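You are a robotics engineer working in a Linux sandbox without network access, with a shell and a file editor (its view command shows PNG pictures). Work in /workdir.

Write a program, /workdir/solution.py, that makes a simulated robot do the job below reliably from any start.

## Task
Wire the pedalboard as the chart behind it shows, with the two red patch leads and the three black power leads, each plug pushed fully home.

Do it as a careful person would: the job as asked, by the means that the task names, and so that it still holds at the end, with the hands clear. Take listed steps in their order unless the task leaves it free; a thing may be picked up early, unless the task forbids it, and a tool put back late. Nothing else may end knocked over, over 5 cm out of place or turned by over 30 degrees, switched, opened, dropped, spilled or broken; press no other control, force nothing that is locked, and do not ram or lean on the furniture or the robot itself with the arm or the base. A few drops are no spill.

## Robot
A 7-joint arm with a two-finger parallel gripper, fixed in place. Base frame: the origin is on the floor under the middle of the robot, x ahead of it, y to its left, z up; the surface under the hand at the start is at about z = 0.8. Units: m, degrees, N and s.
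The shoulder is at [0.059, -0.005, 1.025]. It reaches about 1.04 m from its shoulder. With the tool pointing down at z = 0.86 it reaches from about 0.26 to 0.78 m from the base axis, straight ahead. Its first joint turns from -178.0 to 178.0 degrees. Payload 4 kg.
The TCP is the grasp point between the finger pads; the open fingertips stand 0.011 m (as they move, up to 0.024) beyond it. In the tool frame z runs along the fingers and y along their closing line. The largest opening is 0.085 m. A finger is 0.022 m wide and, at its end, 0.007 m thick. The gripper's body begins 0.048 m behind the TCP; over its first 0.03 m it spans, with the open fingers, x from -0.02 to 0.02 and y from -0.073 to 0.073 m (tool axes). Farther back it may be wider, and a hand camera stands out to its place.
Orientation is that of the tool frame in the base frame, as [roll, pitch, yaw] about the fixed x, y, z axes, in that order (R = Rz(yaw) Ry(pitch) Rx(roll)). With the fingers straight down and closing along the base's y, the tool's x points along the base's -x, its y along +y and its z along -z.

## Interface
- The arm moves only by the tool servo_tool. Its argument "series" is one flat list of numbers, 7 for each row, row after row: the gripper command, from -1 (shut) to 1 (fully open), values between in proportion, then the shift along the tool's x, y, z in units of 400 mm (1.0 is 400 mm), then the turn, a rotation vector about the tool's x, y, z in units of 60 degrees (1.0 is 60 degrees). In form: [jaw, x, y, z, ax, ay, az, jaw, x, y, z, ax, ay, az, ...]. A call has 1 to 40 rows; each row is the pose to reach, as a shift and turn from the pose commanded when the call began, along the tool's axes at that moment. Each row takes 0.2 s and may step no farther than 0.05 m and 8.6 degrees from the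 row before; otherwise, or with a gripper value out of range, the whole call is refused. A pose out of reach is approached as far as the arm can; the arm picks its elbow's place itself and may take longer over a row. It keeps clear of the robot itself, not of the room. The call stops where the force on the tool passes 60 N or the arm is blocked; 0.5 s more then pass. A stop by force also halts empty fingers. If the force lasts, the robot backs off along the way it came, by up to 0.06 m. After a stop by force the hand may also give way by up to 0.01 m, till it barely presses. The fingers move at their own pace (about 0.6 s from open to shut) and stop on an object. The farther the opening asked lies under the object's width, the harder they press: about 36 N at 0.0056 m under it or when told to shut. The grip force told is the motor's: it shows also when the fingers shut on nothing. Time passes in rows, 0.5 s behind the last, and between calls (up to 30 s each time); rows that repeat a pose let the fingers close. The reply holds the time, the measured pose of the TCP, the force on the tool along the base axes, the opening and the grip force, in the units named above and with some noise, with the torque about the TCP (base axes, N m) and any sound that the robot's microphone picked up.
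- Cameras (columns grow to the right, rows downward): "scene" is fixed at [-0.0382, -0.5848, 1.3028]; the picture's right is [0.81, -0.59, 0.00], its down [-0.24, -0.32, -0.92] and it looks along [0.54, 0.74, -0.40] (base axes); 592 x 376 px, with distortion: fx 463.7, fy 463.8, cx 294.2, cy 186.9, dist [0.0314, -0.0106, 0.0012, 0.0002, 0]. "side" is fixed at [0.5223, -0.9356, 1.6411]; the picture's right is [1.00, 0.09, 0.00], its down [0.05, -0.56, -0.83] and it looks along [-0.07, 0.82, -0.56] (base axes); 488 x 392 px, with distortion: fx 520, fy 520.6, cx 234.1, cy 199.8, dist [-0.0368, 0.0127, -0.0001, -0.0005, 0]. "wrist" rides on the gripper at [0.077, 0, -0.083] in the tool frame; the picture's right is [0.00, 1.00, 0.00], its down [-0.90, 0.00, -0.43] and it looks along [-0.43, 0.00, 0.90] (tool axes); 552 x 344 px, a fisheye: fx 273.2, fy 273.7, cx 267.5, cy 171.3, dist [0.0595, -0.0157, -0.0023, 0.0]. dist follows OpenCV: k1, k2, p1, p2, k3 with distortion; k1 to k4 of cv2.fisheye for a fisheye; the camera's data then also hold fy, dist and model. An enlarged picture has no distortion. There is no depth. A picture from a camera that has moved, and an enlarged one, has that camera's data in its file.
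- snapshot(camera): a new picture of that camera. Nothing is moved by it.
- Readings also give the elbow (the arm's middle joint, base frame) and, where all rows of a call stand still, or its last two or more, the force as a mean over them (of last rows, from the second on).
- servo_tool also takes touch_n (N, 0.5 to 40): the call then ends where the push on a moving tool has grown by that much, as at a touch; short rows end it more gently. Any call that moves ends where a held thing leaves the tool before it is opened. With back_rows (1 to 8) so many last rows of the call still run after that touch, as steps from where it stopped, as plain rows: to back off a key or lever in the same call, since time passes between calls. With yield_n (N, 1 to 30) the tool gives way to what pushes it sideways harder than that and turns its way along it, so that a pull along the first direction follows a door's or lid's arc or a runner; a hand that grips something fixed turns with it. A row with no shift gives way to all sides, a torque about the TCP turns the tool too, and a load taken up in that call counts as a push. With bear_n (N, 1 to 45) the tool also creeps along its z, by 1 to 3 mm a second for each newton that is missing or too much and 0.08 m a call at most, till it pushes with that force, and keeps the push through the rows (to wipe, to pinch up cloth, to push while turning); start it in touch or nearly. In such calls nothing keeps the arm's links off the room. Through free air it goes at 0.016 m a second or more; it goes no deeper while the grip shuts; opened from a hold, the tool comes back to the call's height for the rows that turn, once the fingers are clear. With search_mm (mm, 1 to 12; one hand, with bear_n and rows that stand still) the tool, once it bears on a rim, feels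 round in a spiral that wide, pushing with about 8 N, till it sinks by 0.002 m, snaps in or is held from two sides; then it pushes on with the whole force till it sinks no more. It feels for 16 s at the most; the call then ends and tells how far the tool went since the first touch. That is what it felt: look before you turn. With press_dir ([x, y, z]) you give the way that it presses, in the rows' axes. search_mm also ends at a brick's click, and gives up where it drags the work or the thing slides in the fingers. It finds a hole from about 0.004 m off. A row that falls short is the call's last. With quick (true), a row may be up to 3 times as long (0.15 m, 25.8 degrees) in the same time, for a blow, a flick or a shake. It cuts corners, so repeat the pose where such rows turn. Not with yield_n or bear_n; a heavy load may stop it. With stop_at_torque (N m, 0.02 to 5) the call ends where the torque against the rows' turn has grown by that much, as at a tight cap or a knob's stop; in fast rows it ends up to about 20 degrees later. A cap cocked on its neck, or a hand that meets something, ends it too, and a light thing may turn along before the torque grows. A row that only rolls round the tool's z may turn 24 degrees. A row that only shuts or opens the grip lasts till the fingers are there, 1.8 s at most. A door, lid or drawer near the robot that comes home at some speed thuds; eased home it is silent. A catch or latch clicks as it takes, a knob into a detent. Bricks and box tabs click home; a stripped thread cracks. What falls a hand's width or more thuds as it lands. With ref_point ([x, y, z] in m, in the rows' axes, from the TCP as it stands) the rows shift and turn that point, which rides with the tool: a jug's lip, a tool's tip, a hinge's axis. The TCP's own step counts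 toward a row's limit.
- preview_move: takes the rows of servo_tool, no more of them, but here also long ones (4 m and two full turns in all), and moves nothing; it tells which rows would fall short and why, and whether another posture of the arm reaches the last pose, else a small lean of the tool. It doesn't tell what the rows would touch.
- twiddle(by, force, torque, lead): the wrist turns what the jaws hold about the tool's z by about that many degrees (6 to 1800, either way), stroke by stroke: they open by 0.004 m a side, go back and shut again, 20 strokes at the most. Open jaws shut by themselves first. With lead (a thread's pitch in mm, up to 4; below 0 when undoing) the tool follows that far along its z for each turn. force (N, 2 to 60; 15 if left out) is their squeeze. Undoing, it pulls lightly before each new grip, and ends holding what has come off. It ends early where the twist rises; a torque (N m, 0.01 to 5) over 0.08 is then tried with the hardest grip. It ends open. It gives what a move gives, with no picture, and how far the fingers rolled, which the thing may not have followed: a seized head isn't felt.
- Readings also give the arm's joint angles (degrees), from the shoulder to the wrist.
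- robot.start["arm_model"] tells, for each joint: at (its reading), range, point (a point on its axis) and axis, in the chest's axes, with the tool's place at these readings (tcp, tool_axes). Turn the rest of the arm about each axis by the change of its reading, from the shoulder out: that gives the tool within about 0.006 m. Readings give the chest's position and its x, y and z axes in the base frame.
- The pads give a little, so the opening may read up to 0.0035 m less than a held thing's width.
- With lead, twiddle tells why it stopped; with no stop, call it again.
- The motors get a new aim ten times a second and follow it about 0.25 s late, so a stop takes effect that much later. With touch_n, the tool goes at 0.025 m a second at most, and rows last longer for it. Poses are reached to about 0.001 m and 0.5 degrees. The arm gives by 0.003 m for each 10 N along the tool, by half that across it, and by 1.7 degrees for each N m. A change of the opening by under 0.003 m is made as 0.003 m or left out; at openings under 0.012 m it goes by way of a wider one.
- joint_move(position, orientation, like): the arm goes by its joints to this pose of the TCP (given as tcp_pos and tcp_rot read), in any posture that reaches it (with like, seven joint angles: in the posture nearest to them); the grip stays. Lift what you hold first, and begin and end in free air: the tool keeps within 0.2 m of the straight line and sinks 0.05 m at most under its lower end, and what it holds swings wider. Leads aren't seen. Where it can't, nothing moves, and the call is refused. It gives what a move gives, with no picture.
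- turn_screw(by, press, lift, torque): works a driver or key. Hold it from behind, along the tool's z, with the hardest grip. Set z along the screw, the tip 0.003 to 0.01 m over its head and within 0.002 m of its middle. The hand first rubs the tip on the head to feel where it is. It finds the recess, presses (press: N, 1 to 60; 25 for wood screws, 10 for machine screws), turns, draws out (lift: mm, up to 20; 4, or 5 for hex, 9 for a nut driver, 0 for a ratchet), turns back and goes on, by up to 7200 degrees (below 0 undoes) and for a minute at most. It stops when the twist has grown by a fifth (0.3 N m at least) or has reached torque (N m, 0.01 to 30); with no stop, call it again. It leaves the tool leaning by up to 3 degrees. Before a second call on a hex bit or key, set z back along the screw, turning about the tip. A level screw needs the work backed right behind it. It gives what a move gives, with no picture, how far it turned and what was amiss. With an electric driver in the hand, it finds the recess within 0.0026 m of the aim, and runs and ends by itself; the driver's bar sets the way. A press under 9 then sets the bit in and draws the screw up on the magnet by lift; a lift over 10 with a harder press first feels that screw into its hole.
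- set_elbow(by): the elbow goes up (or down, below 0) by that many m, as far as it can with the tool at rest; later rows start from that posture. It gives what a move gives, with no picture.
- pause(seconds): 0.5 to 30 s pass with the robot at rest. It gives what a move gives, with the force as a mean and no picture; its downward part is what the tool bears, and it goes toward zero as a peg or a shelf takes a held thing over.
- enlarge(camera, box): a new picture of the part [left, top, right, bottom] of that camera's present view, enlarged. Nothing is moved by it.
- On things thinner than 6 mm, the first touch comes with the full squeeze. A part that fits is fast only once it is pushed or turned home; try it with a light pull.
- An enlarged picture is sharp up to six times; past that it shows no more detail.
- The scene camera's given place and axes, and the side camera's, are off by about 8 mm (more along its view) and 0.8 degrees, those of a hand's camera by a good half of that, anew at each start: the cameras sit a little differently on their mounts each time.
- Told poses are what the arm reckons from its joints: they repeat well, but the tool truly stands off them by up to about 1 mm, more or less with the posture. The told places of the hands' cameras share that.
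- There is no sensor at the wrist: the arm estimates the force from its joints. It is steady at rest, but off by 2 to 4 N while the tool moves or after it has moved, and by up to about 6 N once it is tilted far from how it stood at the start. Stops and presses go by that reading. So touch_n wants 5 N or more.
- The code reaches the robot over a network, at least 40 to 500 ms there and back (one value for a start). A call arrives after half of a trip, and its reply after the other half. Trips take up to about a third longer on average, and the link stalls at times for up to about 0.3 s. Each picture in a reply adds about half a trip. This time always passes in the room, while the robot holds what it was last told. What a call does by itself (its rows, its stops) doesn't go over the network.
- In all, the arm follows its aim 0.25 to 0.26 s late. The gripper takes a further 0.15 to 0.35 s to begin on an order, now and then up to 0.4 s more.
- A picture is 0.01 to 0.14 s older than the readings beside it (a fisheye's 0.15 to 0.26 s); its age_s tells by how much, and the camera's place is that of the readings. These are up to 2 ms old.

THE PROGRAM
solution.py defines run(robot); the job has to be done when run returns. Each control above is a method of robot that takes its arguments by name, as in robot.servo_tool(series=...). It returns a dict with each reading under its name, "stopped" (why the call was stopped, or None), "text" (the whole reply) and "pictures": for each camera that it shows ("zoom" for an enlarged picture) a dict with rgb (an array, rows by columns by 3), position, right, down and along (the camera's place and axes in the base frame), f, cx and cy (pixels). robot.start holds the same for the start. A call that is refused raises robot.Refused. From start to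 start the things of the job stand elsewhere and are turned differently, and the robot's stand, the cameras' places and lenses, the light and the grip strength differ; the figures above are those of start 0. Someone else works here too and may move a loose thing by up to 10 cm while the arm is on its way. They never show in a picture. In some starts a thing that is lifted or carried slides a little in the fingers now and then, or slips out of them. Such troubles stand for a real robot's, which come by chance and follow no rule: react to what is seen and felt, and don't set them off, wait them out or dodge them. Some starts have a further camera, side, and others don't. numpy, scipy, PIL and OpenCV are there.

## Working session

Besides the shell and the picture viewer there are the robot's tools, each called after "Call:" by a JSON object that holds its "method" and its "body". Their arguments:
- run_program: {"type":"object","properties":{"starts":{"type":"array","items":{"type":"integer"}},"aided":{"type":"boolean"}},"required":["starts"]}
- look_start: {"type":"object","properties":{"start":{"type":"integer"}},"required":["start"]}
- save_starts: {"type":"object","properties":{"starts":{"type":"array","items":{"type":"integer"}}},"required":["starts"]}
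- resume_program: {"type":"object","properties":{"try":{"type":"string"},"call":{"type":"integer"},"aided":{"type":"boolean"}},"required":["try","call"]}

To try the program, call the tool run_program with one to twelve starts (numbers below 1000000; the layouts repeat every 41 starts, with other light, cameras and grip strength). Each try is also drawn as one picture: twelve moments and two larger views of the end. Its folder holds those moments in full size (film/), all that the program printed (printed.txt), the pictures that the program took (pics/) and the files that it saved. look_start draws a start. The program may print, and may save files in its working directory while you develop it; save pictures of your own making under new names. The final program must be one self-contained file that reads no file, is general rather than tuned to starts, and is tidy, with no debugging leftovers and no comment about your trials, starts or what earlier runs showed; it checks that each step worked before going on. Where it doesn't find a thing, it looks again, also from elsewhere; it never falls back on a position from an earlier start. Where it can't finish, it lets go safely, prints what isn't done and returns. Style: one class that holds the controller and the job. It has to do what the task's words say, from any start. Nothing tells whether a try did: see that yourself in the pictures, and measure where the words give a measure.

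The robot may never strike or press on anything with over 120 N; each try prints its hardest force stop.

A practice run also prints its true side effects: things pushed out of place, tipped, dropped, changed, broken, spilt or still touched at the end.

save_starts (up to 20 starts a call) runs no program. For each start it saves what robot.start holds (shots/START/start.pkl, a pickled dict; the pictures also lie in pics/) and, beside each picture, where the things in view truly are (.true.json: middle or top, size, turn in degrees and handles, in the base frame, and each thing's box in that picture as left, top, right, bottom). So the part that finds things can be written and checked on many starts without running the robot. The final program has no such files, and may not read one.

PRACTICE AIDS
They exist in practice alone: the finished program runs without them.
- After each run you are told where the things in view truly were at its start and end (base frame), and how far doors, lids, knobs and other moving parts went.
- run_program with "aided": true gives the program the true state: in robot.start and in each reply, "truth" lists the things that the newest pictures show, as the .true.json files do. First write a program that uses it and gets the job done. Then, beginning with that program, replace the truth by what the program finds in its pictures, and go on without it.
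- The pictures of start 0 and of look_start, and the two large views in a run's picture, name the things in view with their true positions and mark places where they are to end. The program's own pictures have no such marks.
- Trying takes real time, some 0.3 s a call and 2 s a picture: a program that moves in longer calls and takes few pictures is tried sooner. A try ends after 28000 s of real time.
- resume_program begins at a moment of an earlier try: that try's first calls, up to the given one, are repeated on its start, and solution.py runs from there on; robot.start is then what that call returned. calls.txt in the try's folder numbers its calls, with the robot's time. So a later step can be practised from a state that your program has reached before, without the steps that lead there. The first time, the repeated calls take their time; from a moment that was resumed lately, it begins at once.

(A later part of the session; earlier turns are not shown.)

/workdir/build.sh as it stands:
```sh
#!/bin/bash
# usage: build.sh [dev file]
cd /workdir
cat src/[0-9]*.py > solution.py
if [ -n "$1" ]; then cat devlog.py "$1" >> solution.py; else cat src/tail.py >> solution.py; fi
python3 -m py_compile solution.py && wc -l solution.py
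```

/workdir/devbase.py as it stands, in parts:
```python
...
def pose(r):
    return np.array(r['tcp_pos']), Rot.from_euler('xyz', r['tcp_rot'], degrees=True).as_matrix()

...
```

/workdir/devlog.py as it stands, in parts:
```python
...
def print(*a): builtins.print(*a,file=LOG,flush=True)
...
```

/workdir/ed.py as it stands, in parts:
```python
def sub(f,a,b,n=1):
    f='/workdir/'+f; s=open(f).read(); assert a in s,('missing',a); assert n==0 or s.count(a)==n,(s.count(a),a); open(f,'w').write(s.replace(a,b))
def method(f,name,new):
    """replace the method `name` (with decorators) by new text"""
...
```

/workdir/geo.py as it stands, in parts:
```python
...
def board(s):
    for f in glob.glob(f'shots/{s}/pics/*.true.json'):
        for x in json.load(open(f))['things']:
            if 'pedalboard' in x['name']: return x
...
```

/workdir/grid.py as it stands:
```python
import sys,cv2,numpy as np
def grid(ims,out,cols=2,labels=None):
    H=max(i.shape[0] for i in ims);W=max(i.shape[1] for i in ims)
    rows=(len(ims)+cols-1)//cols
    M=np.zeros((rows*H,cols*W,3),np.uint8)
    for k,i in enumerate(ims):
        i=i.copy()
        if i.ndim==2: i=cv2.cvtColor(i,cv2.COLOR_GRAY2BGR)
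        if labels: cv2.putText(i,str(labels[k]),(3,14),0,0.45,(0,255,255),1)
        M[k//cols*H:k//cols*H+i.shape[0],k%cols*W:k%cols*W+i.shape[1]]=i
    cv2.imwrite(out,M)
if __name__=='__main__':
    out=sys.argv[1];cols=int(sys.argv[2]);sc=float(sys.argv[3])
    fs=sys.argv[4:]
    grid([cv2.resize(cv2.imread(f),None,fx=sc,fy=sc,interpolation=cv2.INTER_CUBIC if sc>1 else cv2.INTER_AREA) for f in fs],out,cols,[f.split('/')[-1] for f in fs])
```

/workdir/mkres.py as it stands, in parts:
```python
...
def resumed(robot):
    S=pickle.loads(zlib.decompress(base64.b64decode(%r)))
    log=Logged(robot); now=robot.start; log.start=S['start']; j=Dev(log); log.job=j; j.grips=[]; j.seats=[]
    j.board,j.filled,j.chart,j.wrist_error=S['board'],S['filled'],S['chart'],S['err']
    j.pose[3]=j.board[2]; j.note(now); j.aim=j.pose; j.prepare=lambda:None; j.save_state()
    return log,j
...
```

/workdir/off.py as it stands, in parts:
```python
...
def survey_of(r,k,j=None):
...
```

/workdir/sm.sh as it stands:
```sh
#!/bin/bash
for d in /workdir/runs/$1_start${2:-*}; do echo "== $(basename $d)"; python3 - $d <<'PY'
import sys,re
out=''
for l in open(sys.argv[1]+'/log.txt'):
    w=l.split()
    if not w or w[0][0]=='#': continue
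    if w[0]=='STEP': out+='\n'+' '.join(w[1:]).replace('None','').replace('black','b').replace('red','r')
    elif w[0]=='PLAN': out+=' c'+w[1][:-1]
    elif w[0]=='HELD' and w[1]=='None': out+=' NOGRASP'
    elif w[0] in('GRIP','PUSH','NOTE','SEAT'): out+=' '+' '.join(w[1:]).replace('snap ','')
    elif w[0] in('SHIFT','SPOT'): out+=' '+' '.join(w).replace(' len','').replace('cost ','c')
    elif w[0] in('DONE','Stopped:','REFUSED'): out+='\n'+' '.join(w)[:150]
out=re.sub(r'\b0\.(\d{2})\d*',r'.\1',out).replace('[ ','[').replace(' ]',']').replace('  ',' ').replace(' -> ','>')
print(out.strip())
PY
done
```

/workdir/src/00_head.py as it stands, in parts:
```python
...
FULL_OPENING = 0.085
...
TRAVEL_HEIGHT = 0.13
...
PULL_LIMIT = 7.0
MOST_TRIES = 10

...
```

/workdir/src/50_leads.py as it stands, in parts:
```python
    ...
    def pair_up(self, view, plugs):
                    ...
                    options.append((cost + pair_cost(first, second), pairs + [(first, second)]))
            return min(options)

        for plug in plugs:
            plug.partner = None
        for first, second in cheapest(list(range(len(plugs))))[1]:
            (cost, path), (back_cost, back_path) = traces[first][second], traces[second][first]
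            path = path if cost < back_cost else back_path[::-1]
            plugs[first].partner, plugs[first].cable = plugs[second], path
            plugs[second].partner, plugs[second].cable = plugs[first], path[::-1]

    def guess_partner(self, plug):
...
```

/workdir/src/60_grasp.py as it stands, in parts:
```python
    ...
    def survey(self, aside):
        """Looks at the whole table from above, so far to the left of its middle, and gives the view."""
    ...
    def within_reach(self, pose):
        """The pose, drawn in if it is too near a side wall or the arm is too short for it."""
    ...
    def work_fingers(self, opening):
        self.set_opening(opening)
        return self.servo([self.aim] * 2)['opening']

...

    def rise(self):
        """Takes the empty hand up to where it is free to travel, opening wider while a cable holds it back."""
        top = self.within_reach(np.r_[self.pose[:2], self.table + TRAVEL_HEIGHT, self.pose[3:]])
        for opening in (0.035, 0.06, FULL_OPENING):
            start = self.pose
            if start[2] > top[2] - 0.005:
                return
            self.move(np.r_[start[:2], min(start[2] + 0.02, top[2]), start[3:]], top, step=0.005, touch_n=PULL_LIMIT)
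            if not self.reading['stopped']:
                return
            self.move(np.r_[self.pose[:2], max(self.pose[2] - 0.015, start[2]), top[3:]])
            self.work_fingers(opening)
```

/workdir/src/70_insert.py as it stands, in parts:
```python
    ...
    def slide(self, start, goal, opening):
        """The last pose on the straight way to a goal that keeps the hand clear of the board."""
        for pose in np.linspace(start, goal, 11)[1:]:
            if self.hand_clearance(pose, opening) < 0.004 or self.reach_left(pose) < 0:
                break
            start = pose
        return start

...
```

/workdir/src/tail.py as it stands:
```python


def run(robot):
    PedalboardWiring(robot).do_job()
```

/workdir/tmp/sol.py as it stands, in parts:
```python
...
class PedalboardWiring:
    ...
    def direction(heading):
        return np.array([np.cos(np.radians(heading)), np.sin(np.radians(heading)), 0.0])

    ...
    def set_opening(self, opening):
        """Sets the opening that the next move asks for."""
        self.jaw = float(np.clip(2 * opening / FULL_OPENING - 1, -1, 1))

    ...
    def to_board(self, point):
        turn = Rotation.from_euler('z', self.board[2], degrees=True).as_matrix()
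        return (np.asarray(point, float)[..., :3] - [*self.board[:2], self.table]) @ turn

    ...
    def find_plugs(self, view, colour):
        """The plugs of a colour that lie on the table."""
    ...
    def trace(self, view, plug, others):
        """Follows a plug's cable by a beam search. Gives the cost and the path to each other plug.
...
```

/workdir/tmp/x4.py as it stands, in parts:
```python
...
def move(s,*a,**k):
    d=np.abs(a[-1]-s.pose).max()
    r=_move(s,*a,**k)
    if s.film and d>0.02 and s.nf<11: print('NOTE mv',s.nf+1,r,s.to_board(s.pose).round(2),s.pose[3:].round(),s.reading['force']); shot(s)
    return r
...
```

```bash
cd /workdir && cat sm2.sh lg.sh mkres.py; ./sm2.sh 042 | cut -c1-260; ls runs | tail -5
```

```text
#!/bin/bash
# only the steps that were not plain
/workdir/sm.sh $1 $2 | sed -E 's/ g\([^)]*\)//; s/ guess \[[^]]*\]/ G/g' | grep -vE '^[0-9]+ [rb] \[[^]]*\] [-0-9]+>[0-9]+( [-.0-9]+)? +c[0-9.]+ F1[0-9] d[0-9.]+ >[0-9.]+( G)*$' | sed -E 's/ F1[0-9] d[0-9.]+ >[0-9.]+/ ok/' | cut -c1-170
#!/bin/bash
# lg.sh RUN_START from_step to_step
awk -v a="$2" -v b="$3" '/^PLUGS /{k=$2} k>=a&&k<=b' runs/${1/_/_start}/log.txt | grep -v "enlarge\|snapshot\|^COL\|^PLUGS" | sed -E 's/ t[0-9.]+ / /; s/q=\[[^]]*\]//; s/\b0\.([0-9]{3})[0-9]*/.\1/g; s/ +/ /g; s/rot=\[([^,]*), ([^,]*), ([^]]*)\]/r\3/; s/.touch_n.: /T/; s/servo/s/; s/the push on the tool grew by/push/' | cut -c1-${4:-135}
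# mkres.py 023_10 8 [extra.py] : builds solution.py that resumes at survey k of that run
import sys,pickle,base64,re,os,zlib,numpy as np
r,k=sys.argv[1],int(sys.argv[2]); d='runs/'+r.replace('_','_start')
V=pickle.load(open(d+'/view%02d.pkl'%k,'rb'))
if os.path.exists(d+'/state.pkl'): S=pickle.load(open(d+'/state.pkl','rb'))
else:
    st=pickle.load(open('shots/%s/start.pkl'%r.split('_')[1],'rb')); G=pickle.load(open(d+'/grips.pkl','rb'))[0]
    for p in st['pictures'].values(): p['rgb']=np.zeros_like(p['rgb'])
    st.pop('truth',None); S=dict(start=st,err=G['wrist'][2])
S.update(board=V['board'],filled=V['filled'],chart=V['chart'])
n=0
for l in open(d+'/log.txt'):
    m=re.match(r'\s+#(\d+) t',l)
    if m: n=int(m[1])
    if l.startswith('PLUGS %d '%k): break
open('tmp/res.py','w').write(open('d5.py').read()+'''
import base64,zlib
def resumed(robot):
    S=pickle.loads(zlib.decompress(base64.b64decode(%r)))
    log=Logged(robot); now=robot.start; log.start=S['start']; j=Dev(log); log.job=j; j.grips=[]; j.seats=[]
    j.board,j.filled,j.chart,j.wrist_error=S['board'],S['filled'],S['chart'],S['err']
    j.pose[3]=j.board[2]; j.note(now); j.aim=j.pose; j.prepare=lambda:None; j.save_state()
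    return log,j
def run(robot):
    log,j=resumed(robot); j.do_job(); print('DONE',len(j.filled),log.n)
'''%base64.b64encode(zlib.compress(pickle.dumps(S))).decode()+(open(sys.argv[3]).read() if len(sys.argv)>3 else ''))
os.system('./build.sh tmp/res.py'); print('call',n)
== 042_start71
2 r [-.14 .24] 76>2 c1.8 SPOT [-.18 .28] 83 SHIFT .03 back .02
4 r [-.08 -.20] 110>5 -.13 c0.8 SPOT [-.19 -.14] 110 SHIFT .01 back .02 G
6 r [-.12 -.12] -47>9 c0.8 SPOT [-.19 -.12] -85 SHIFT .02 back .09
8 b [-.10 -.04] 71>4 c0.0 DRAW ok G
9 b [-.01 .00] 20>7 nomeasure G
10 b [-.01 .00] 17>7 nomeasure SPOT [-.08 -.07] -43 SHIFT .02 back .02
14 b [-.13 .19] -94>6 c0.0 nose SPOT [-.19 0.2] -94 SHIFT .01 back .04
16 b [-.10 .18] 61>1 c1.5 nose SPOT [-.08 .14] 48 SHIFT .09 back .13
17 b [-.17 .15] 86>1 c2.5 SPOT [-.19 .09] 84 SHIFT .01 back .02
DONE 10 521
== 042_start72
2 r [-.16 -.14] -75>9 c1.0 SPOT [-.10 -.13] -54 SHIFT .01 back .02
6 r [-.09 .13] -108>3 .28 c0.0 DRAWn ok
7 r [-.12 .29] 67>2 c0.8 SPOT [-.08 .31] 54 SHIFT .07 back .09
9 b [-.14 -.00] 92>4 c1.4 SPOT [-.18 .02] 92 SHIFT .08 back .12
12 b [-.17 .19] -63>6 c1.5 SPOT [-.12 .24] -63 SHIFT .01 back .02
13 b [-.16 .22] -91>6 c0.0 DRAW ok
14 b [-.15 .18] 81>1 c0.5 SPOT [-.11 .22] 65 SHIFT .02 back .07
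DONE 10 477
== 042_start73
2 r [-.13 -.01] 64>5 c1.1 SPOT [-.09 .00] 50 SHIFT .03 back .02
5 r [-.18 .26] 80>2 c1.1 SPOT [-.12 .30] 62 SHIFT .05 back .09
10 b [-.18 .13] -50>6 c1.0 nose SPOT [-.19 .07] -84 SHIFT .02 back .06 nopinch
11 b [-.17 .12] -84>6 c0.8 nose DRAWne carryfail .01 True [-.18 .13 .03] held
12 b [-.17 .11] -66>6 c1.4 nose SPOT [-.19 .08] -84 SHIFT .05 back .02
13 b [-.15 .11] -15>6 c2.4 SPOT [-.19 .07] -84 SHIFT .07 back .02
14 b [-.20 .08] -142>6 SPOT [-.14 .08] -57 SHIFT .01 back .02
17 b [-.05 -.16] 145>10 nomeasure
18 b [-.05 -.17] -20>10 c1.8 nose SPOT [-.08 -.22] -39 SHIFT .07 back .09
DONE 10 533
== 042_start74
1 WAY [-.16 .17] SHIFT .18 back .02
3 r [-.13 .25] 48>2 c0.7 SPOT [-.09 .28] 51 SHIFT .04 back .09
6 r [-.14 -.10] -58>9 c1.2 SPOT [-.19 -.13] -86 SHIFT .01 back .02 nopinch G
7 r [-.14 -.10] -66>9 c1.0 DRAWn ok G
10 b [-.17 -.00] 105>4 c0.0 DRAW ok G
11 b [-.02 .03] 9>7 c10.7 nose SPOT [-.08 -.06] -41 SHIFT .06 back .10
12 b [-.07 .01] 29>7 c1.1 DRAW ok
14 b [-.17 .16] -88>1 c1.2 nose SPOT [-.11 .22] 65 SHIFT .04 back .05
15 b [-.09 .17] -9>1 c2.1 SPOT [-.08 .23] 59 SHIFT .05 back .02
16 b [-.06 .17] -13>1 c1.5 SPOT [-.14 .22] 73 SHIFT .09 back .07 held RISESTOP moved [-12.7 -31.2 9.] located [-3. -1.3 -1.4]
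17 b [-.09 .16] -12>1 c1.5 SPOT [-.12 .21] 68 SHIFT .11 back .12
DONE 10 550
== 042_start77
1 r [-.09 .12] -115>3 .28 c0.0 DRAWn ok
2 r [-.15 .23] 45>2 c1.8 SPOT [-.08 .26] 46 SHIFT .04 back .02 nopinch
3 r [-.15 .23] 70>2 c0.7 DRAWn ok
5 r [-.11 -.01] 58>5 c0.0 DRAW ok
7 b [-.08 -.01] -31>7 c0.0 DRAW ok
9 b [-.14 .16] 74>1 c1.4 SPOT [-.12 .21] 66 SHIFT .07 back .12
DONE 10 417
== 042_start78
2 r [-.12 .26] 62>2 c1.2 SPOT [-.09 .28] 51 SHIFT .07 back .09
5 r [-.14 -.18] -82>9 c0.8 SPOT [-.08 -.12] -48 SHIFT .06 back .08 G
6 r [-.08 -.12] -55>9 c0.0 ok moved [-2. -1.7 0.8] located [2.1 1.8 -0.7]
8 b [-.10 -.02] -31>7 c0.7 DRAW ok
10 b [-.16 .14] 8>1 c0.1 SPOT [-.09 .23] 61 SHIFT .02 back .07 nopinch
11 b [-.16 .14] 71>1 c0.1 DRAWne ok
12 b [-.24 -.20] -179>10 SPOT [-.19 -0.2] 140 SHIFT .01 back .02
13 b [-.21 -.28] -153>8 c0.0 DRAW ok
14 b [-.02 -.09] -29>10 nomeasure
15 b [-.02 -.09] -31>10 nomeasure SPOT [-.08 -.22] -39 SHIFT .06 back .02 held
16 b [-.02 -.09] -7>10 c13.2 SPOT [-.13 -.22] -55 SHIFT .04 back .02 held
17 b [-.01 -0.1] -26>10 c10.3 SPOT [-.08 -.26] -48 SHIFT .04 back .02 nopinch
18 b [-.01 -.09] -27>10 c10.3 SPOT [-.08 -.26] -48 SHIFT .05 back .02 held
19 b [-.02 -.11] -24>10 c10.9 SPOT [-.18 -.22] -81 SHIFT .04 back .08 held RISESTOP RISESTOP G
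20 b [-.15 -.11] -28>10 nomeasure SPOT [-.16 -.26] -72 SHIFT .01 back .05 7:0.6 8:None
22 b [-.03 -.13] 10>8 c10.3 SPOT [-.19 -.08] 84 SHIFT .08 back .12
23 b [-.18 -.08] 98>8 c0.0 ok 7:0.6
DONE 10 698
== 042_start80
1 r [-.09 .12] -108>3 .28 c0.0 DRAWn carryfail .01 True [-.09 .13 .17] held moved [-2.7 -6.8 1.7] located [-0.4 -0.5 -0.1]
2 r [-.08 .09] -102>3 .28 c0.0 DRAWn carryfail .01 True [-.08 .12 .15] held
4 r [-.14 -.11] -71>9 c1.3 SPOT [-.08 -.20] -58 SHIFT .03 back .02
5 r [-.09 -0.2] -65>9 c1.0 DRAW ok
6 r [-.08 .07] -107>3 .28 c0.0 DRAWn carryfail .01 True [-.08 .11 .15] held
7 b [-.17 -.12] 88>8 c0.0 FAIL d2.8 located [-0.5 -1.4 0.3]
8 b [-.11 .31] -82>1 c0.0 ok moved [2.6 3.8 -0.9] located [-0.7 0.1 -0.1]
9 b [-.04 .21] 37>6 c11.9 nose SPOT [-.15 .07] -62 SHIFT .04 back .08
11 r [-.08 .04] -74>3 .28 c0.2 nose SPOT [-0.1 .08] -74 SHIFT .01 back .04
12 r [-.09 .08] -73>3 .28 c0.0 DRAW ok
13 r [-.08 .15] 29>2 c1.5 SPOT [-.08 .27] 48 SHIFT .01 back .02
14 r [-.08 .23] 47>2 c1.0 ok moved [2.9 2.8 -0.6] located [-0.5 0.2 -0.2]
16 b [-.12 -.14] -80>10 nomeasure
17 b [-.12 -.13] -75>10 nomeasure SPOT [-.10 -.24] -48 SHIFT .04 back .02 held
18 b [-.09 -.11] 87>10 c3.3 nose SPOT [-.15 -.26] -70 SHIFT .06 back .12
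19 b [-.16 -.05] 98>10 c2.6 SPOT [-.11 -0.3] -61 SHIFT .01 back .02 nopinch
20 b [-.17 -.05] 99>10 c2.6 NOGRASP SPOT [-.09 -.29] -55 SHIFT .07 back .14 nopinch
21 b [-.16 -.05] 100>10 c2.6 SPOT [-.11 -0.3] -61 SHIFT .14 back .15
22 b [-.04 -.08] 43>10 c10.9 SPOT [-.08 -.22] -39 SHIFT .15 back .20 nopinch 8:0.6
23 b [-.04 -.08] 45>10 c10.9 SPOT [-.08 -.22] -39 SHIFT .16 back .21 nopinch
24 b [-.04 -.08] 41>10 c10.8 SPOT [-.08 -.21] -38 SHIFT .08 back .12
25 b [-.20 -.22] -123>10 c0.0 DRAW ok
26 b [-.06 -.18] -6>4 c4.7 nose SPOT [-.08 -.28] -6 SHIFT .08 back .12
28 b [-.16 -.18] -20>4 c0.3 nose SPOT [-.17 -.26] -20 SHIFT .01 back .03
29 b [-.17 -.25] -34>7 c0.0 DRAW ok
30 b [-.14 -.20] 7>4 c1.8 nose SPOT [-.18 -.25] -82 SHIFT .01 back .06
DONE 10 898
== 042_start89
3 r [-.08 .08] -109>3 .28 c0.0 carryfail .01 True [-.08 .09 .12] held G
5 b [-.19 -.16] 80>8 nomeasure
6 b [-.19 -.15] 79>8 nomeasure SPOT [-.08 -.06] 42 SHIFT .01 back .02
7 b [-.13 -.03] 60>8 c1.6 nose SPOT [-.08 -.02] 49 SHIFT .05 back .09
8 b [-.13 -.08] -122>8 c2.4 nose SPOT [-.14 .03] 71 SHIFT .04 back .11 held
9 b [-.11 -.07] 89>8 c0.1 DRAWn ok
10 r [-.08 .06] -112>3 .28 c0.0 carryfail .01 True [-.08 .07 .09]
12 b [-.14 .19] 76>1 c0.0 ok moved [2.9 4.2 -0.5] located [-1.4 0.9 -0.5]
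14 r [-.06 .16] 23>2 c1.5 SPOT [-.08 .27] 48 SHIFT .01 back .02 held
15 r [-.06 .22] 35>2 c1.4 NOGRASP SPOT [-.13 .27] 63 SHIFT .07 back .09
18 b [-.18 -.01] 116>7 c1.6 SPOT [-.09 -.07] -45 SHIFT .05 back .09
19 b [-.10 -.03] 139>7 c1.2 nose SPOT [-.19 -.06] -85 SHIFT .09 back .03
DONE 10 590
042_start77
042_start78
042_start80
042_start89
043_start79
```

```bash
cd /workdir && cat t_rail.py; cat mv.py; python3 mv.py 250 800 1 2 042_89:3,10 042_80:1,6
```

```text
from off import *
for d in sorted(glob.glob('runs/03[258]_start*')):
    r=d[5:].replace('start',''); txt=open(d+'/log.txt').read(); j=None
    for m in re.finditer(r'^STEP (\d+) (\w+) \[\s*(\S+)\s+(\S+?)\s*\] (\S+) .*?(?=^PLUGS|\Z)',txt,re.S|re.M):
        k=int(m[1])
        if m[2]=='WAY' or 'HELD name' not in m[0] or "True)" in re.search(r'^PLUGS %d .*'%k,txt,re.M)[0]: continue
        if m[2]!='red' and float(m[3])<-0.125: continue
        j,view,V=survey_of(r,k,j); P=j.loose_plugs(view); p=min(P,key=lambda p:np.hypot(*(j.to_board(p.middle)[:2]-[float(m[3]),float(m[4])])))
        c=j.to_board(p.cable); c=c[np.abs(c[:,1])<0.27]
        if len(c) and c[:,0].max()>-0.012: print(r,k,m[2],m[3],m[4],m[5],'max x %.3f at y %.2f n %d'%(c[:,0].max(),c[c[:,0].argmax(),1],(c[:,0]>-0.008).sum()),'FAIL' if 'carryfail' in m[0] else '')
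import sys,cv2
from grid import grid
# mv.py x0 x1 scale cols run:k,k run:k
x0,x1,sc,cols=int(sys.argv[1]),int(sys.argv[2]),float(sys.argv[3]),int(sys.argv[4]); ims=[];L=[]
for a in sys.argv[5:]:
    r,ks=a.split(':')
    for k in ks.split(','):
        im=cv2.imread('runs/%s/v%02d.png'%(r.replace('_','_start'),int(k)))[90:,x0:x1]; ims.append(cv2.resize(im,None,fx=sc,fy=sc,interpolation=cv2.INTER_AREA)); L.append(r+':'+k)
grid(ims,'tmp/g.png',cols,L)
```

View /workdir/tmp/g.png

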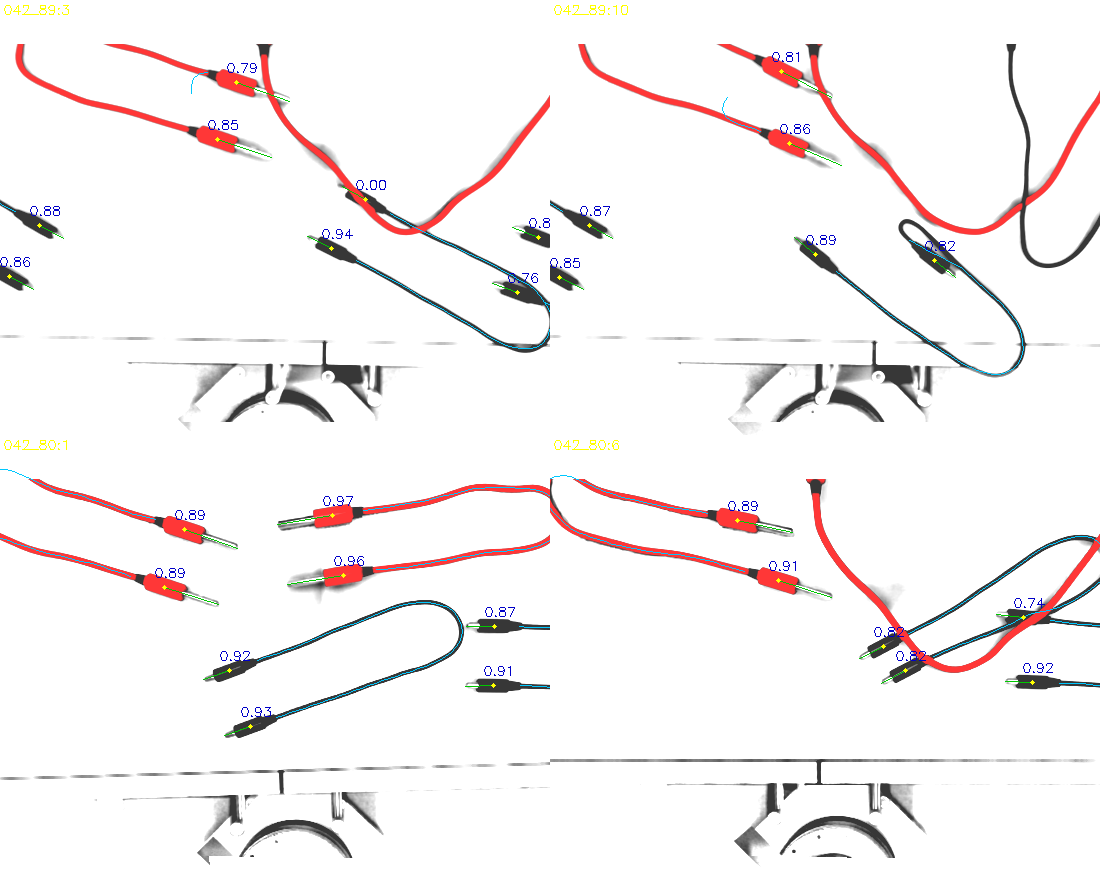

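```bash
cd /workdir && cat off.py; ./build.sh d5.py; cat > t_stub.py <<'E'
from off import *
import sys
for a in sys.argv[1:]:
    r,k=a.split(':'); j,view,V=survey_of(r,int(k),None)
    P=j.find_plugs(view,'red')
    for p in P:
        T=j.trace(view,p,P)
        print(j.to_board(p.middle)[:2].round(3),[(round(float(c),1),len(q)) for c,q in T],'own',j.to_board(p.cable)[::6,:2].round(2).tolist())
E
python3 t_stub.py 042_89:3 042_89:10
```

```text
import sys,pickle,json,glob,types,numpy as np,cv2
src=''.join(open(f).read() for f in sorted(glob.glob('/workdir/src/[0-9]*.py')))
M=types.ModuleType('sol'); exec(compile(src,'/workdir/tmp/sol.py','exec'),M.__dict__); open('/workdir/tmp/sol.py','w').write(src)
from grid import grid
np.set_printoptions(precision=4,suppress=True,linewidth=200)
def job(start,board=None,err=None):
    r=types.SimpleNamespace(start=start); j=M.PedalboardWiring(r); j.board=board
    if err is not None: j.wrist_error=err
    return j
def pic(path):
    d=json.load(open(path+'.json')); d={k:(np.array(v) if isinstance(v,list) else v) for k,v in d.items()}
    d['rgb']=cv2.imread(path+'.png')[:,:,::-1].copy(); return d
import re,os
def survey_of(r,k,j=None):
    d='/workdir/runs/'+r.replace('_','_start'); V=pickle.load(open(d+'/view%02d.pkl'%k,'rb'))
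    if j is None:
        if os.path.exists(d+'/state.pkl'): S=pickle.load(open(d+'/state.pkl','rb')); st,err=S['start'],S['err']
        else: st=pickle.load(open('/workdir/shots/%s/start.pkl'%r.split('_')[1],'rb')); err=pickle.load(open(d+'/grips.pkl','rb'))[0]['wrist'][2]
        j=job(st,V['board'],err)
    j.board,j.filled,j.chart=V['board'],V['filled'],V['chart']; ns=[]
    for l in open(d+'/log.txt'):
        m=re.match(r'\s+#(\d+) enlarge',l)
        if m: ns.append(int(m[1]))
        if l.startswith('PLUGS %d '%k): break
    fs=sorted(glob.glob(d+'/pics/*_zoom.png')); ms=[int(os.path.basename(f).split('_')[0]) for f in fs]
    fs=[f for m,f in sorted(zip(ms,fs))][len(ns)-3:len(ns)]
    pics=[j.corrected(pic(f[:-4]),j.wrist_error) for f in fs]
    return j,j.table_view(pics,j.to_base([-0.11,0,0.006]),j.board[2],(0.92,0.42),0.0008),V
def closeups(r,j=None):
    """yields (k, job, plug, views, text of the step) for each step that took two close pictures"""
    d='/workdir/runs/'+r.replace('_','_start'); txt=open(d+'/log.txt').read()
    S=pickle.load(open(d+'/state.pkl','rb')); j=job(S['start'],None,S['err'])
    fs=sorted(glob.glob(d+'/pics/*_zoom.png'),key=lambda f:int(os.path.basename(f).split('_')[0]))
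    for m in re.finditer(r'^STEP (\d+) (\w+) \[\s*(\S+)\s+(\S+?)\s*\] (\S+) .*?(?=^PLUGS|\Z)',txt,re.S|re.M):
        if 'PLAN' not in m[0]: continue
        k=int(m[1]); V=pickle.load(open(d+'/view%02d.pkl'%k,'rb')); j.board,j.filled,j.chart=V['board'],V['filled'],V['chart']
        if j.seam is None: j.seam=j.find_seam(types.SimpleNamespace(**{a:(b.astype(np.float32) if getattr(b,'ndim',0)==2 else b) for a,b in V['view'].items()}))
        n=len(re.findall(r'#\d+ enlarge',txt[:m.start()])); pics=[j.corrected(pic(f[:-4]),j.wrist_error) for f in fs[n:n+2]]
        P=types.SimpleNamespace(colour=m[2],middle=j.to_base([float(m[3]),float(m[4]),0.006]),heading=j.board[2]+float(m[5]))
        it=iter(pics); j.move=lambda *a,**k:True; j.zoom=lambda p:next(it); res=j.measure_plug(P)
        if res: yield k,j,res[0],res[1],m[0]
1882 solution.py
[-0.083  0.086] [(32.8, 2), (42.9, 5)] own [[-0.07, 0.11], [-0.07, 0.14], [-0.06, 0.18], [-0.04, 0.21], [-0.03, 0.24], [0.01, 0.24], [0.04, 0.23], [0.07, 0.21], [0.09, 0.18], [0.1, 0.15]]
[-0.038  0.071] [(41.3, 5), (32.8, 2)] own [[-0.03, 0.09], [-0.02, 0.13], [-0.01, 0.16], [0.0, 0.2], [0.02, 0.23], [0.04, 0.26], [0.06, 0.29], [0.08, 0.32], [0.09, 0.35], [0.09, 0.39]]
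[-0.086  0.069] [(32.8, 2), (42.6, 9)] own [[-0.08, 0.09], [-0.06, 0.13], [-0.05, 0.16], [-0.04, 0.19], [-0.03, 0.23], [0.01, 0.24], [0.04, 0.26], [0.06, 0.28], [0.08, 0.32], [0.09, 0.35]]
[-0.028  0.075] [(48.4, 4), (32.8, 2)] own [[-0.02, 0.1], [-0.0, 0.13], [0.01, 0.16], [0.02, 0.2], [0.04, 0.23], [0.05, 0.26], [0.07, 0.3], [0.08, 0.33], [0.09, 0.37], [0.09, 0.4]]
```

```bash
cd /workdir && cat ed.py && ./lg.sh 042_74 16 16 150 | head -30
```

```text
def sub(f,a,b,n=1):
    f='/workdir/'+f; s=open(f).read(); assert a in s,('missing',a); assert n==0 or s.count(a)==n,(s.count(a),a); open(f,'w').write(s.replace(a,b))
def method(f,name,new):
    """replace the method `name` (with decorators) by new text"""
    import re
    f='/workdir/'+f; s=open(f).read()
    m=re.search(r'(    @staticmethod\n)?    def '+name+r'\(.*?(?=\n    (def |@|# ---)|\Z)',s,re.S); assert m,name
    new=new.strip('\n')+'\n' if new.strip() else ''
    rest=s[m.end():]
    if not rest: rest='\n'
    if not new: rest=rest[1:]
    open(f,'w').write(s[:m.start()]+new+rest)
STEP 16 black [-.062 .176] -13 -> 1 None
 #454 s12 b=[-.061 .175 .200] r-150.0 F=[1.1, -1.6, -0.1] op=.020 {'mean force': [1.35, -1.54, -0.29]}
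 #455 s7 b=[-.036 .129 .129] r-150.0 F=[0.5, -2.2, -0.2] op=.020 {'mean force': [0.76, -2.06, -0.32]}
 #457 s7 b=[-.018 .207 .130] r-150.0 F=[0.3, -2.1, 0.5] op=.020 {'mean force': [-0.09, -1.94, 0.38]}
PLAN 1.51
SPOT [-.145 0.22 ] 73
SHIFT len .096 back 0.07
 #459 s13 b=[-.144 .137 .129] r-82.9 F=[1.3, 0.2, -0.3] op=.016 {'mean force': [1.46, 0.12, 0.01]}
 #460 s21 {T10} b=[-.144 .137 .032] r-82.8 F=[1.3, 0.1, 1.3] op=.016 
 #461 s10 {T6} b=[-.144 .137 .024] r-82.9 F=[2.7, -0.8, 2.5] op=.016 
 #462 s2 b=[-.144 .136 .024] r-82.5 F=[2.3, -0.6, 1.3] op=.001 {'mean force': [2.31, -0.8, 1.57]}
 #463 s36 {T7.0} b=[-.170 .096 .029] r-82.5 F=[3.5, 1.3, 1.2] op=.001 stopped in row 14: the force on the tool changed by as much as was asked; the co
NOTE held
 #464 s5 b=[-.171 .096 .029] r-82.4 F=[3.7, 2.6, 0.6] op=.001 {'mean force': [3.77, 2.57, 0.77]}
 #465 s4 {T7.0} b=[-.178 .107 .029] r-63.8 F=[6.0, 4.0, 1.1] op=.001 
 #466 s2 {T8} b=[-.178 .107 .027] r-63.8 F=[5.7, 3.5, 1.9] op=.001 
 #467 s2 b=[-.175 .108 .028] r-63.8 F=[3.9, 0.9, -1.0] op=.017 {'mean force': [3.33, 0.47, -0.94]}
 #468 s23 {T7.0} b=[-.175 .106 .123] r-63.7 F=[2.0, 4.0, -1.8] op=.017 stopped in row 23: the force on the tool changed by as much as was asked; the c
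 #469 s5 b=[-.176 .107 .108] r-63.8 F=[2.7, 0.3, 0.9] op=.017 {'mean force': [2.36, -0.33, 0.81]}
 #470 s2 b=[-.175 .107 .108] r-63.6 F=[3.1, 2.6, 1.0] op=.036 {'mean force': [2.85, 2.38, 1.03]}
 #471 s6 {T7.0} b=[-.173 .108 .117] r-63.5 F=[4.4, 3.9, -2.7] op=.035 stopped in row 4: the force on the tool changed by as much as was asked; the com
 #472 s5 b=[-.175 .107 .109] r-63.9 F=[4.1, 3.8, -0.8] op=.035 {'mean force': [4.03, 3.8, -0.98]}
 #473 s2 b=[-.169 .106 .108] r-63.9 F=[8.1, 10.1, -5.3] op=.060 {'mean force': [6.33, 7.3, -3.71]}
 #474 s8 {T7.0} b=[-.177 .107 .129] r-64.1 F=[10.0, 7.7, -4.8] op=.060 
NOTE RISESTOP
 #475 s14 b=[-.122 .001 .311] r-136.9 F=[1.1, 1.1, 0.4] op=.085 {'mean force': [0.98, 0.97, 0.48]}
 #476 joint0 b=[-.120 -.000 .310] r-136.9 F=[0.3, 0.6, 1.0] op=.085 
NOTE moved [-12.7 -31.2 9. ]
 #478 s11 b=[-.084 .215 .139] r-127.8 F=[0.9, -2.0, -0.1] op=.085 {'mean force': [0.59, -1.58, 0.03]}
 #480 s16 b=[-.085 -.230 .139] r-128.2 F=[1.3, -0.7, -0.4] op=.085 {'mean force': [1.15, -0.55, -0.34]}
```

```bash
cd /workdir && python3 mv.py 150 650 1 2 042_74:14,15,16,17
```

```text
(no output)
```

View /workdir/tmp/g.png

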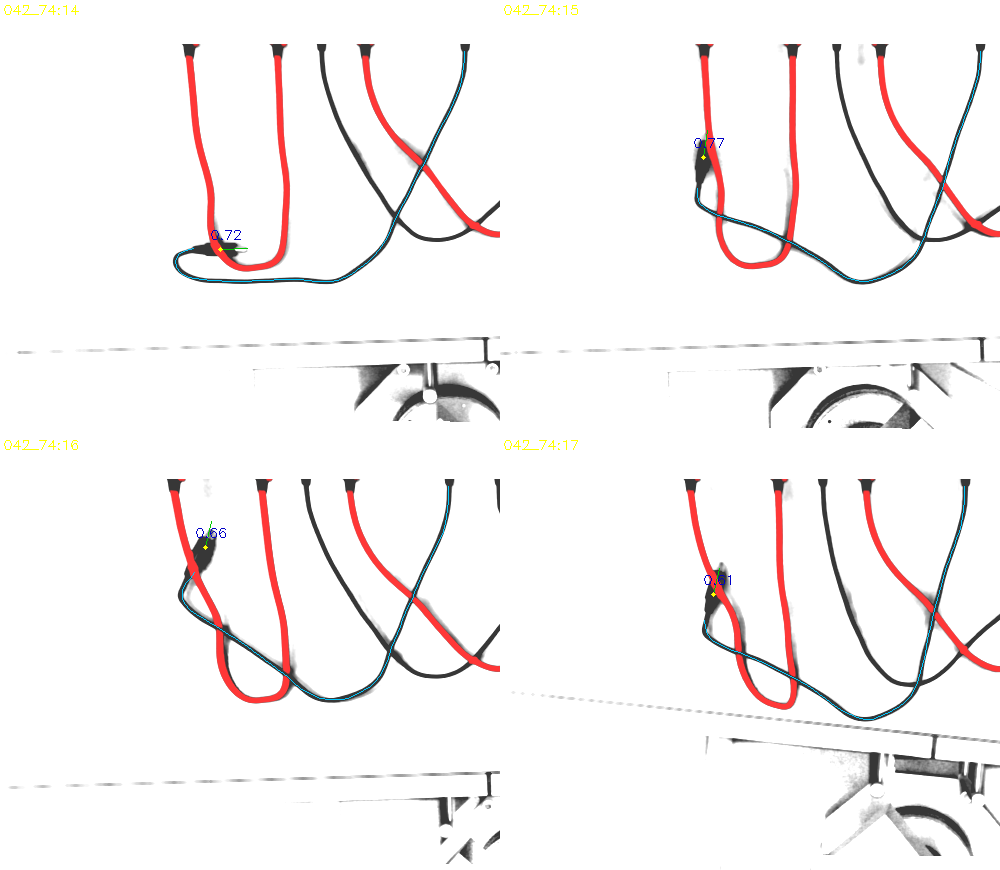

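```bash
cd /workdir && git status >/dev/null 2>&1 || true; cp -r src tmp/src_042; python3 - <<'E'
from ed import *
sub('src/00_head.py','MOST_TRIES = 10','MOST_TRIES = 20')
sub('src/50_leads.py',"""            plugs[first].partner, plugs[first].cable = plugs[second], path
            plugs[second].partner, plugs[second].cable = plugs[first], path[::-1]
""","""            plugs[first].partner, plugs[second].partner = plugs[second], plugs[first]
            # A path that is far too short means that the cable was lost from sight.
            if len(path) > 40:
                plugs[first].cable, plugs[second].cable = path, path[::-1]
""")
method('src/60_grasp.py','rise','''
    def rise(self):
        """Takes the empty hand up to where it is free to travel, shedding a cable that holds it back."""
        for opening in (0.035, 0.06, FULL_OPENING, FULL_OPENING):
            start = self.pose
            top = self.within_reach(np.r_[start[:2], self.table + TRAVEL_HEIGHT, start[3:]])
            if start[2] > top[2] - 0.005:
                return
            self.move(np.r_[start[:2], min(start[2] + 0.02, top[2]), start[3:]], top, step=0.005, touch_n=PULL_LIMIT)
            if not self.reading['stopped']:
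                return
            # Such a cable is fast at the board, so it slackens on the way down and toward the board.
            lower = np.r_[self.pose[:2], max(self.pose[2] - 0.015, start[2]), start[3:]]
            nearer = lower + np.r_[0.035 * self.direction(self.board[2]), 0, 0, 0]
            self.move(lower, self.slide(lower, nearer, opening), step=0.01)
            self.work_fingers(opening)
''')
E
grep -c RISESTOP runs/03[258]_start*/log.txt runs/042*/log.txt | grep -v ':0'; cat tmp/x3.py; python3 mkres.py 042_74 16 tmp/x3.py
```

```text
runs/032_start55/log.txt:1
runs/032_start56/log.txt:2
runs/035_start94/log.txt:2
runs/038_start65/log.txt:1
runs/038_start67/log.txt:1
runs/042_start74/log.txt:1
runs/042_start78/log.txt:2
_lp=Dev.loose_plugs
def lp(s,view):
    P=_lp(s,view)
    if s.k>NSTEP: raise SystemExit
    return P
Dev.loose_plugs=lp
NSTEP=2
1904 solution.py
call 450
```

Call:
{"method": "resume_program", "body": {"try": "042_start74", "call": 450}}

```text
start 74: the program ran to its end; ended at 1166 s after 50 calls; force stops 0; side effects: none; picture: runs/044_start74/film.png
truly, at the start (base frame, m): red patch lead middle [0.257, 0.498, 0.803]; patch plug middle [0.315, 0.394, 0.807], turned 140.0 degrees; patch plug middle [0.351, 0.425, 0.807], turned -150.0 degrees; red patch lead middle [0.468, 0.255, 0.803]; patch plug middle [0.374, 0.33, 0.807], turned -156.0 degrees; patch plug middle [0.411, 0.36, 0.807], turned -163.0 degrees; black power lead middle [0.048, 0.512, 0.802]; power plug middle [0.12, 0.426, 0.805], turned -139.0 degrees; power plug middle [0.149, 0.464, 0.805], turned 80.0 degrees; black power lead middle [0.374, 0.268, 0.802]; power plug middle [0.273, 0.298, 0.805], turned -116.0 degrees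; power plug middle [0.288, 0.344, 0.805], turned 83.0 degrees; black power lead middle [0.518, 0.109, 0.802]; power plug middle [0.409, 0.134, 0.805], turned -125.0 degrees; power plug middle [0.429, 0.177, 0.805], turned 77.0 degrees; pedalboard middle [0.436, 0.491, 0.845], turned -47.0 degrees
truly, at the end (base frame, m): red patch lead middle [0.214, 0.467, 0.825]; patch plug middle [0.316, 0.524, 0.849], turned 152.0 degrees; patch plug middle [0.273, 0.57, 0.849], turned 137.0 degrees; red patch lead middle [0.356, 0.333, 0.83]; patch plug middle [0.358, 0.478, 0.849], turned -6.0 degrees; patch plug middle [0.504, 0.323, 0.849], turned 132.0 degrees; black power lead middle [0.255, 0.388, 0.822]; power plug middle [0.402, 0.421, 0.849], turned -49.0 degrees; power plug middle [0.218, 0.494, 0.808], turned 24.0 degrees; black power lead middle [0.317, 0.369, 0.83]; power plug middle [0.332, 0.496, 0.849], turned -22.0 degrees; power plug middle [0.426, 0.396, 0.849], turned 133.0 degrees; black power lead middle [0.408, 0.261, 0.826]; power plug middle [0.45, 0.37, 0.849], turned 112.0 degrees; power plug middle [0.52, 0.295, 0.849], turned 128.0 degrees; pedalboard middle [0.436, 0.491, 0.845], turned -47.0 degrees
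truly, parts that move: left low cupboard door turns from 0 (shut) to 108 (open) degrees: 0 at the start, 0 to 0 on the way, 0 at the end
```

```bash
cd /workdir && ./sm.sh 044; ./lg.sh 044_74 1 1 150 | head -30
```

```text
== 044_start74
1 b [-.06 .18] -27>1 c1.2 SPOT [-.08 .23] 59 SHIFT .09 back .05 held
2 b [-.06 .16] -42>1 c12.2 nose SPOT [-.12 .21] 66 SHIFT .08 back .06 held
STEP 1 black [-.066 0.18 ] -27 -> 1 None
 #7 s10 b=[-.065 .179 .201] r-164.0 F=[0.1, -0.4, -0.7] op=.020 {'mean force': [0.17, -0.27, -0.67]}
 #8 s7 b=[-.052 .128 .131 ] r-164.0 F=[0.5, -1.7, -0.4] op=.020 {'mean force': [0.36, -1.71, -0.43]}
 #10 s6 b=[-.016 .199 .130] r-164.1 F=[1.8, -0.9, 0.1] op=.020 {'mean force': [1.59, -0.85, 0.14]}
PLAN 1.25
SPOT [-.085 0.23 ] 59
SHIFT len .090 back 0.05
 #12 s16 b=[-.143 .135 .130] r-80.6 F=[0.1, -0.4, -1.9] op=.016 {'mean force': [0.16, -0.32, -1.93]}
 #13 s21 {T10} b=[-.144 .135 .032] r-80.2 F=[1.8, -0.6, 1.0] op=.016 
 #14 s9 {T6} b=[-.144 .134 .025 ] r-80.2 F=[1.6, -0.6, 2.5] op=.016 
 #15 s2 b=[-.144 .134 .024] r-80.2 F=[1.4, -0.9, 2.5] op=.001 {'mean force': [1.61, -0.74, 2.11]}
 #16 s31 {T7.0} b=[-.168 .093 .105] r-80.2 F=[3.1, 2.4, -1.2] op=.001 stopped in row 29: the force on the tool changed by as much as was asked; the co
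NOTE held
 #17 s6 b=[-.171 .093 .089] r-80.3 F=[1.2, 0.8, 0.4] op=.001 {'mean force': [1.41, 0.87, 0.33]}
 #18 s11 {T7.0} b=[-.142 .133 .089] r-77.7 F=[0.3, -0.7, 0.5] op=.001 
 #19 s14 {T8} b=[-.142 .133 .025] r-77.7 F=[0.2, 0.2, 1.4] op=.001 
 #20 s2 b=[-.142 .133 .025] r-77.7 F=[-0.2, 0.3, 1.3] op=.017 {'mean force': [0.02, 0.44, 1.22]}
 #21 s22 {T7.0} b=[-.141 .133 .130] r-77.7 F=[1.4, -0.6, -0.1] op=.017 
 #22 s12 b=[-0.12 -.000 .310] r-136.8 F=[0.6, -2.0, -1.6] op=.085 {'mean force': [0.54, -2.13, -1.24]}
 #23 joint0 b=[-.119 0. .310] r-136.8 F=[0.4, -2.0, -1.4] op=.085 
 #25 s7 b=[-.120 .099 .309] r-136.9 F=[0.3, -0.6, -0.1] op=.085 {'mean force': [0.21, -0.55, -0.33]}
```

```bash
cd /workdir && cat > tmp/x6.py <<'E'
def run(robot):
    log,j=resumed(robot); j.set_opening(0.017); j.rise(); j.survey(0.0)
E
python3 mkres.py 042_74 16 tmp/x6.py
```

```text
1899 solution.py
call 450
```

Call:
{"method": "resume_program", "body": {"try": "042_start74", "call": 467}}

```text
start 74: the program ran to its end; ended at 1115 s after 10 calls; force stops 0; side effects: none; picture: runs/045_start74/film.png
truly, at the start (base frame, m): red patch lead middle [0.257, 0.498, 0.803]; patch plug middle [0.315, 0.394, 0.807], turned 140.0 degrees; patch plug middle [0.351, 0.425, 0.807], turned -150.0 degrees; red patch lead middle [0.468, 0.255, 0.803]; patch plug middle [0.374, 0.33, 0.807], turned -156.0 degrees; patch plug middle [0.411, 0.36, 0.807], turned -163.0 degrees; black power lead middle [0.048, 0.512, 0.802]; power plug middle [0.12, 0.426, 0.805], turned -139.0 degrees; power plug middle [0.149, 0.464, 0.805], turned 80.0 degrees; black power lead middle [0.374, 0.268, 0.802]; power plug middle [0.273, 0.298, 0.805], turned -116.0 degrees; power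 plug middle [0.288, 0.344, 0.805], turned 83.0 degrees; black power lead middle [0.518, 0.109, 0.802]; power plug middle [0.409, 0.134, 0.805], turned -125.0 degrees; power plug middle [0.429, 0.177, 0.805], turned 77.0 degrees; pedalboard middle [0.436, 0.491, 0.845], turned -47.0 degrees
truly, at the end (base frame, m): red patch lead middle [0.213, 0.465, 0.83]; patch plug middle [0.316, 0.524, 0.849], turned 115.0 degrees; patch plug middle [0.273, 0.569, 0.849], turned 134.0 degrees; red patch lead middle [0.356, 0.333, 0.83]; patch plug middle [0.358, 0.478, 0.849], turned -2.0 degrees; patch plug middle [0.504, 0.323, 0.849], turned 132.0 degrees; black power lead middle [0.254, 0.369, 0.816]; power plug middle [0.402, 0.421, 0.849], turned -49.0 degrees; power plug middle [0.185, 0.471, 0.806], turned -53.0 degrees; black power lead middle [0.317, 0.369, 0.83]; power plug middle [0.332, 0.496, 0.849], turned -22.0 degrees; power plug middle [0.426, 0.396, 0.849], turned 133.0 degrees; black power lead middle [0.408, 0.261, 0.826]; power plug middle [0.45, 0.37, 0.849], turned 112.0 degrees; power plug middle [0.52, 0.295, 0.849], turned 128.0 degrees; pedalboard middle [0.436, 0.491, 0.845], turned -47.0 degrees
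```

```bash
cd /workdir && ./lg.sh 045_74 0 0 150 | head -20; grep -v "enlarge\|snapshot" runs/045_start74/log.txt | sed -E 's/q=\[[^]]*\]//' | cut -c1-170 | head -20
```

```text
 #1 s23 {T7.0} b=[-.175 .107 .122] r-63.7 F=[2.1, 4.0, -1.6] op=.017 stopped in row 23: the force on the tool changed by as much as was asked; the com
 #2 s10 b=[-.142 .106 .108] r-63.8 F=[-0.8, -1.6, 0.1] op=.016 {'mean force': [-0.67, -1.72, 0.11]}
 #3 s2 b=[-.142 .106 .108] r-63.8 F=[-0.6, -1.9, 0.2] op=.034 {'mean force': [-0.66, -1.71, 0.16]}
 #4 s7 {T7.0} b=[-.142 .106 .130] r-63.8 F=[0.6, 0.0, -3.1] op=.034 
NOTE RISESTOP
 #5 s14 b=[-.120 .000 .309] r-137.0 F=[0.3, 0.6, -0.3] op=.085 {'mean force': [0.51, 0.55, -0.15]}
 #6 joint0 b=[-.119 .000 .309] r-137.0 F=[0.2, 0.2, 0.2] op=.085 
  #1 t1101.9 servo23 {'touch_n': 7.0} b=[-0.1753  0.1074  0.1225] rot=[-180.0, 0.5, -63.7] F=[2.1, 4.0, -1.6] op=0.0176  stopped in row 23: the force on the tool changed 
  #2 t1104.6 servo10  b=[-0.1423  0.1067  0.1086] rot=[-179.7, 0.3, -63.8] F=[-0.8, -1.6, 0.1] op=0.0169   {'mean force': [-0.67, -1.72, 0.11]}
  #3 t1106.2 servo2  b=[-0.1422  0.1067  0.1087] rot=[-179.7, 0.3, -63.8] F=[-0.6, -1.9, 0.2] op=0.0349   {'mean force': [-0.66, -1.71, 0.16]}
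  #4 t1108.4 servo7 {'touch_n': 7.0} b=[-0.1421  0.1069  0.1306] rot=[-179.6, 0.3, -63.8] F=[0.6, 0.0, -3.1] op=0.0349   
NOTE RISESTOP
  #5 t1112.0 servo14  b=[-0.1205  0.0006  0.3099] rot=[-180.0, 3.8, -137.0] F=[0.3, 0.6, -0.3] op=0.0853   {'mean force': [0.51, 0.55, -0.15]}
  #6 t1113.0 joint0  b=[-0.1197  0.0002  0.3098] rot=[-180.0, 3.8, -137.0] F=[0.2, 0.2, 0.2] op=0.0853   
COL [-1.4  0.3 -3. ]
```

```bash
cd /workdir && ./build.sh d5.py
```

```text
1887 solution.py
```

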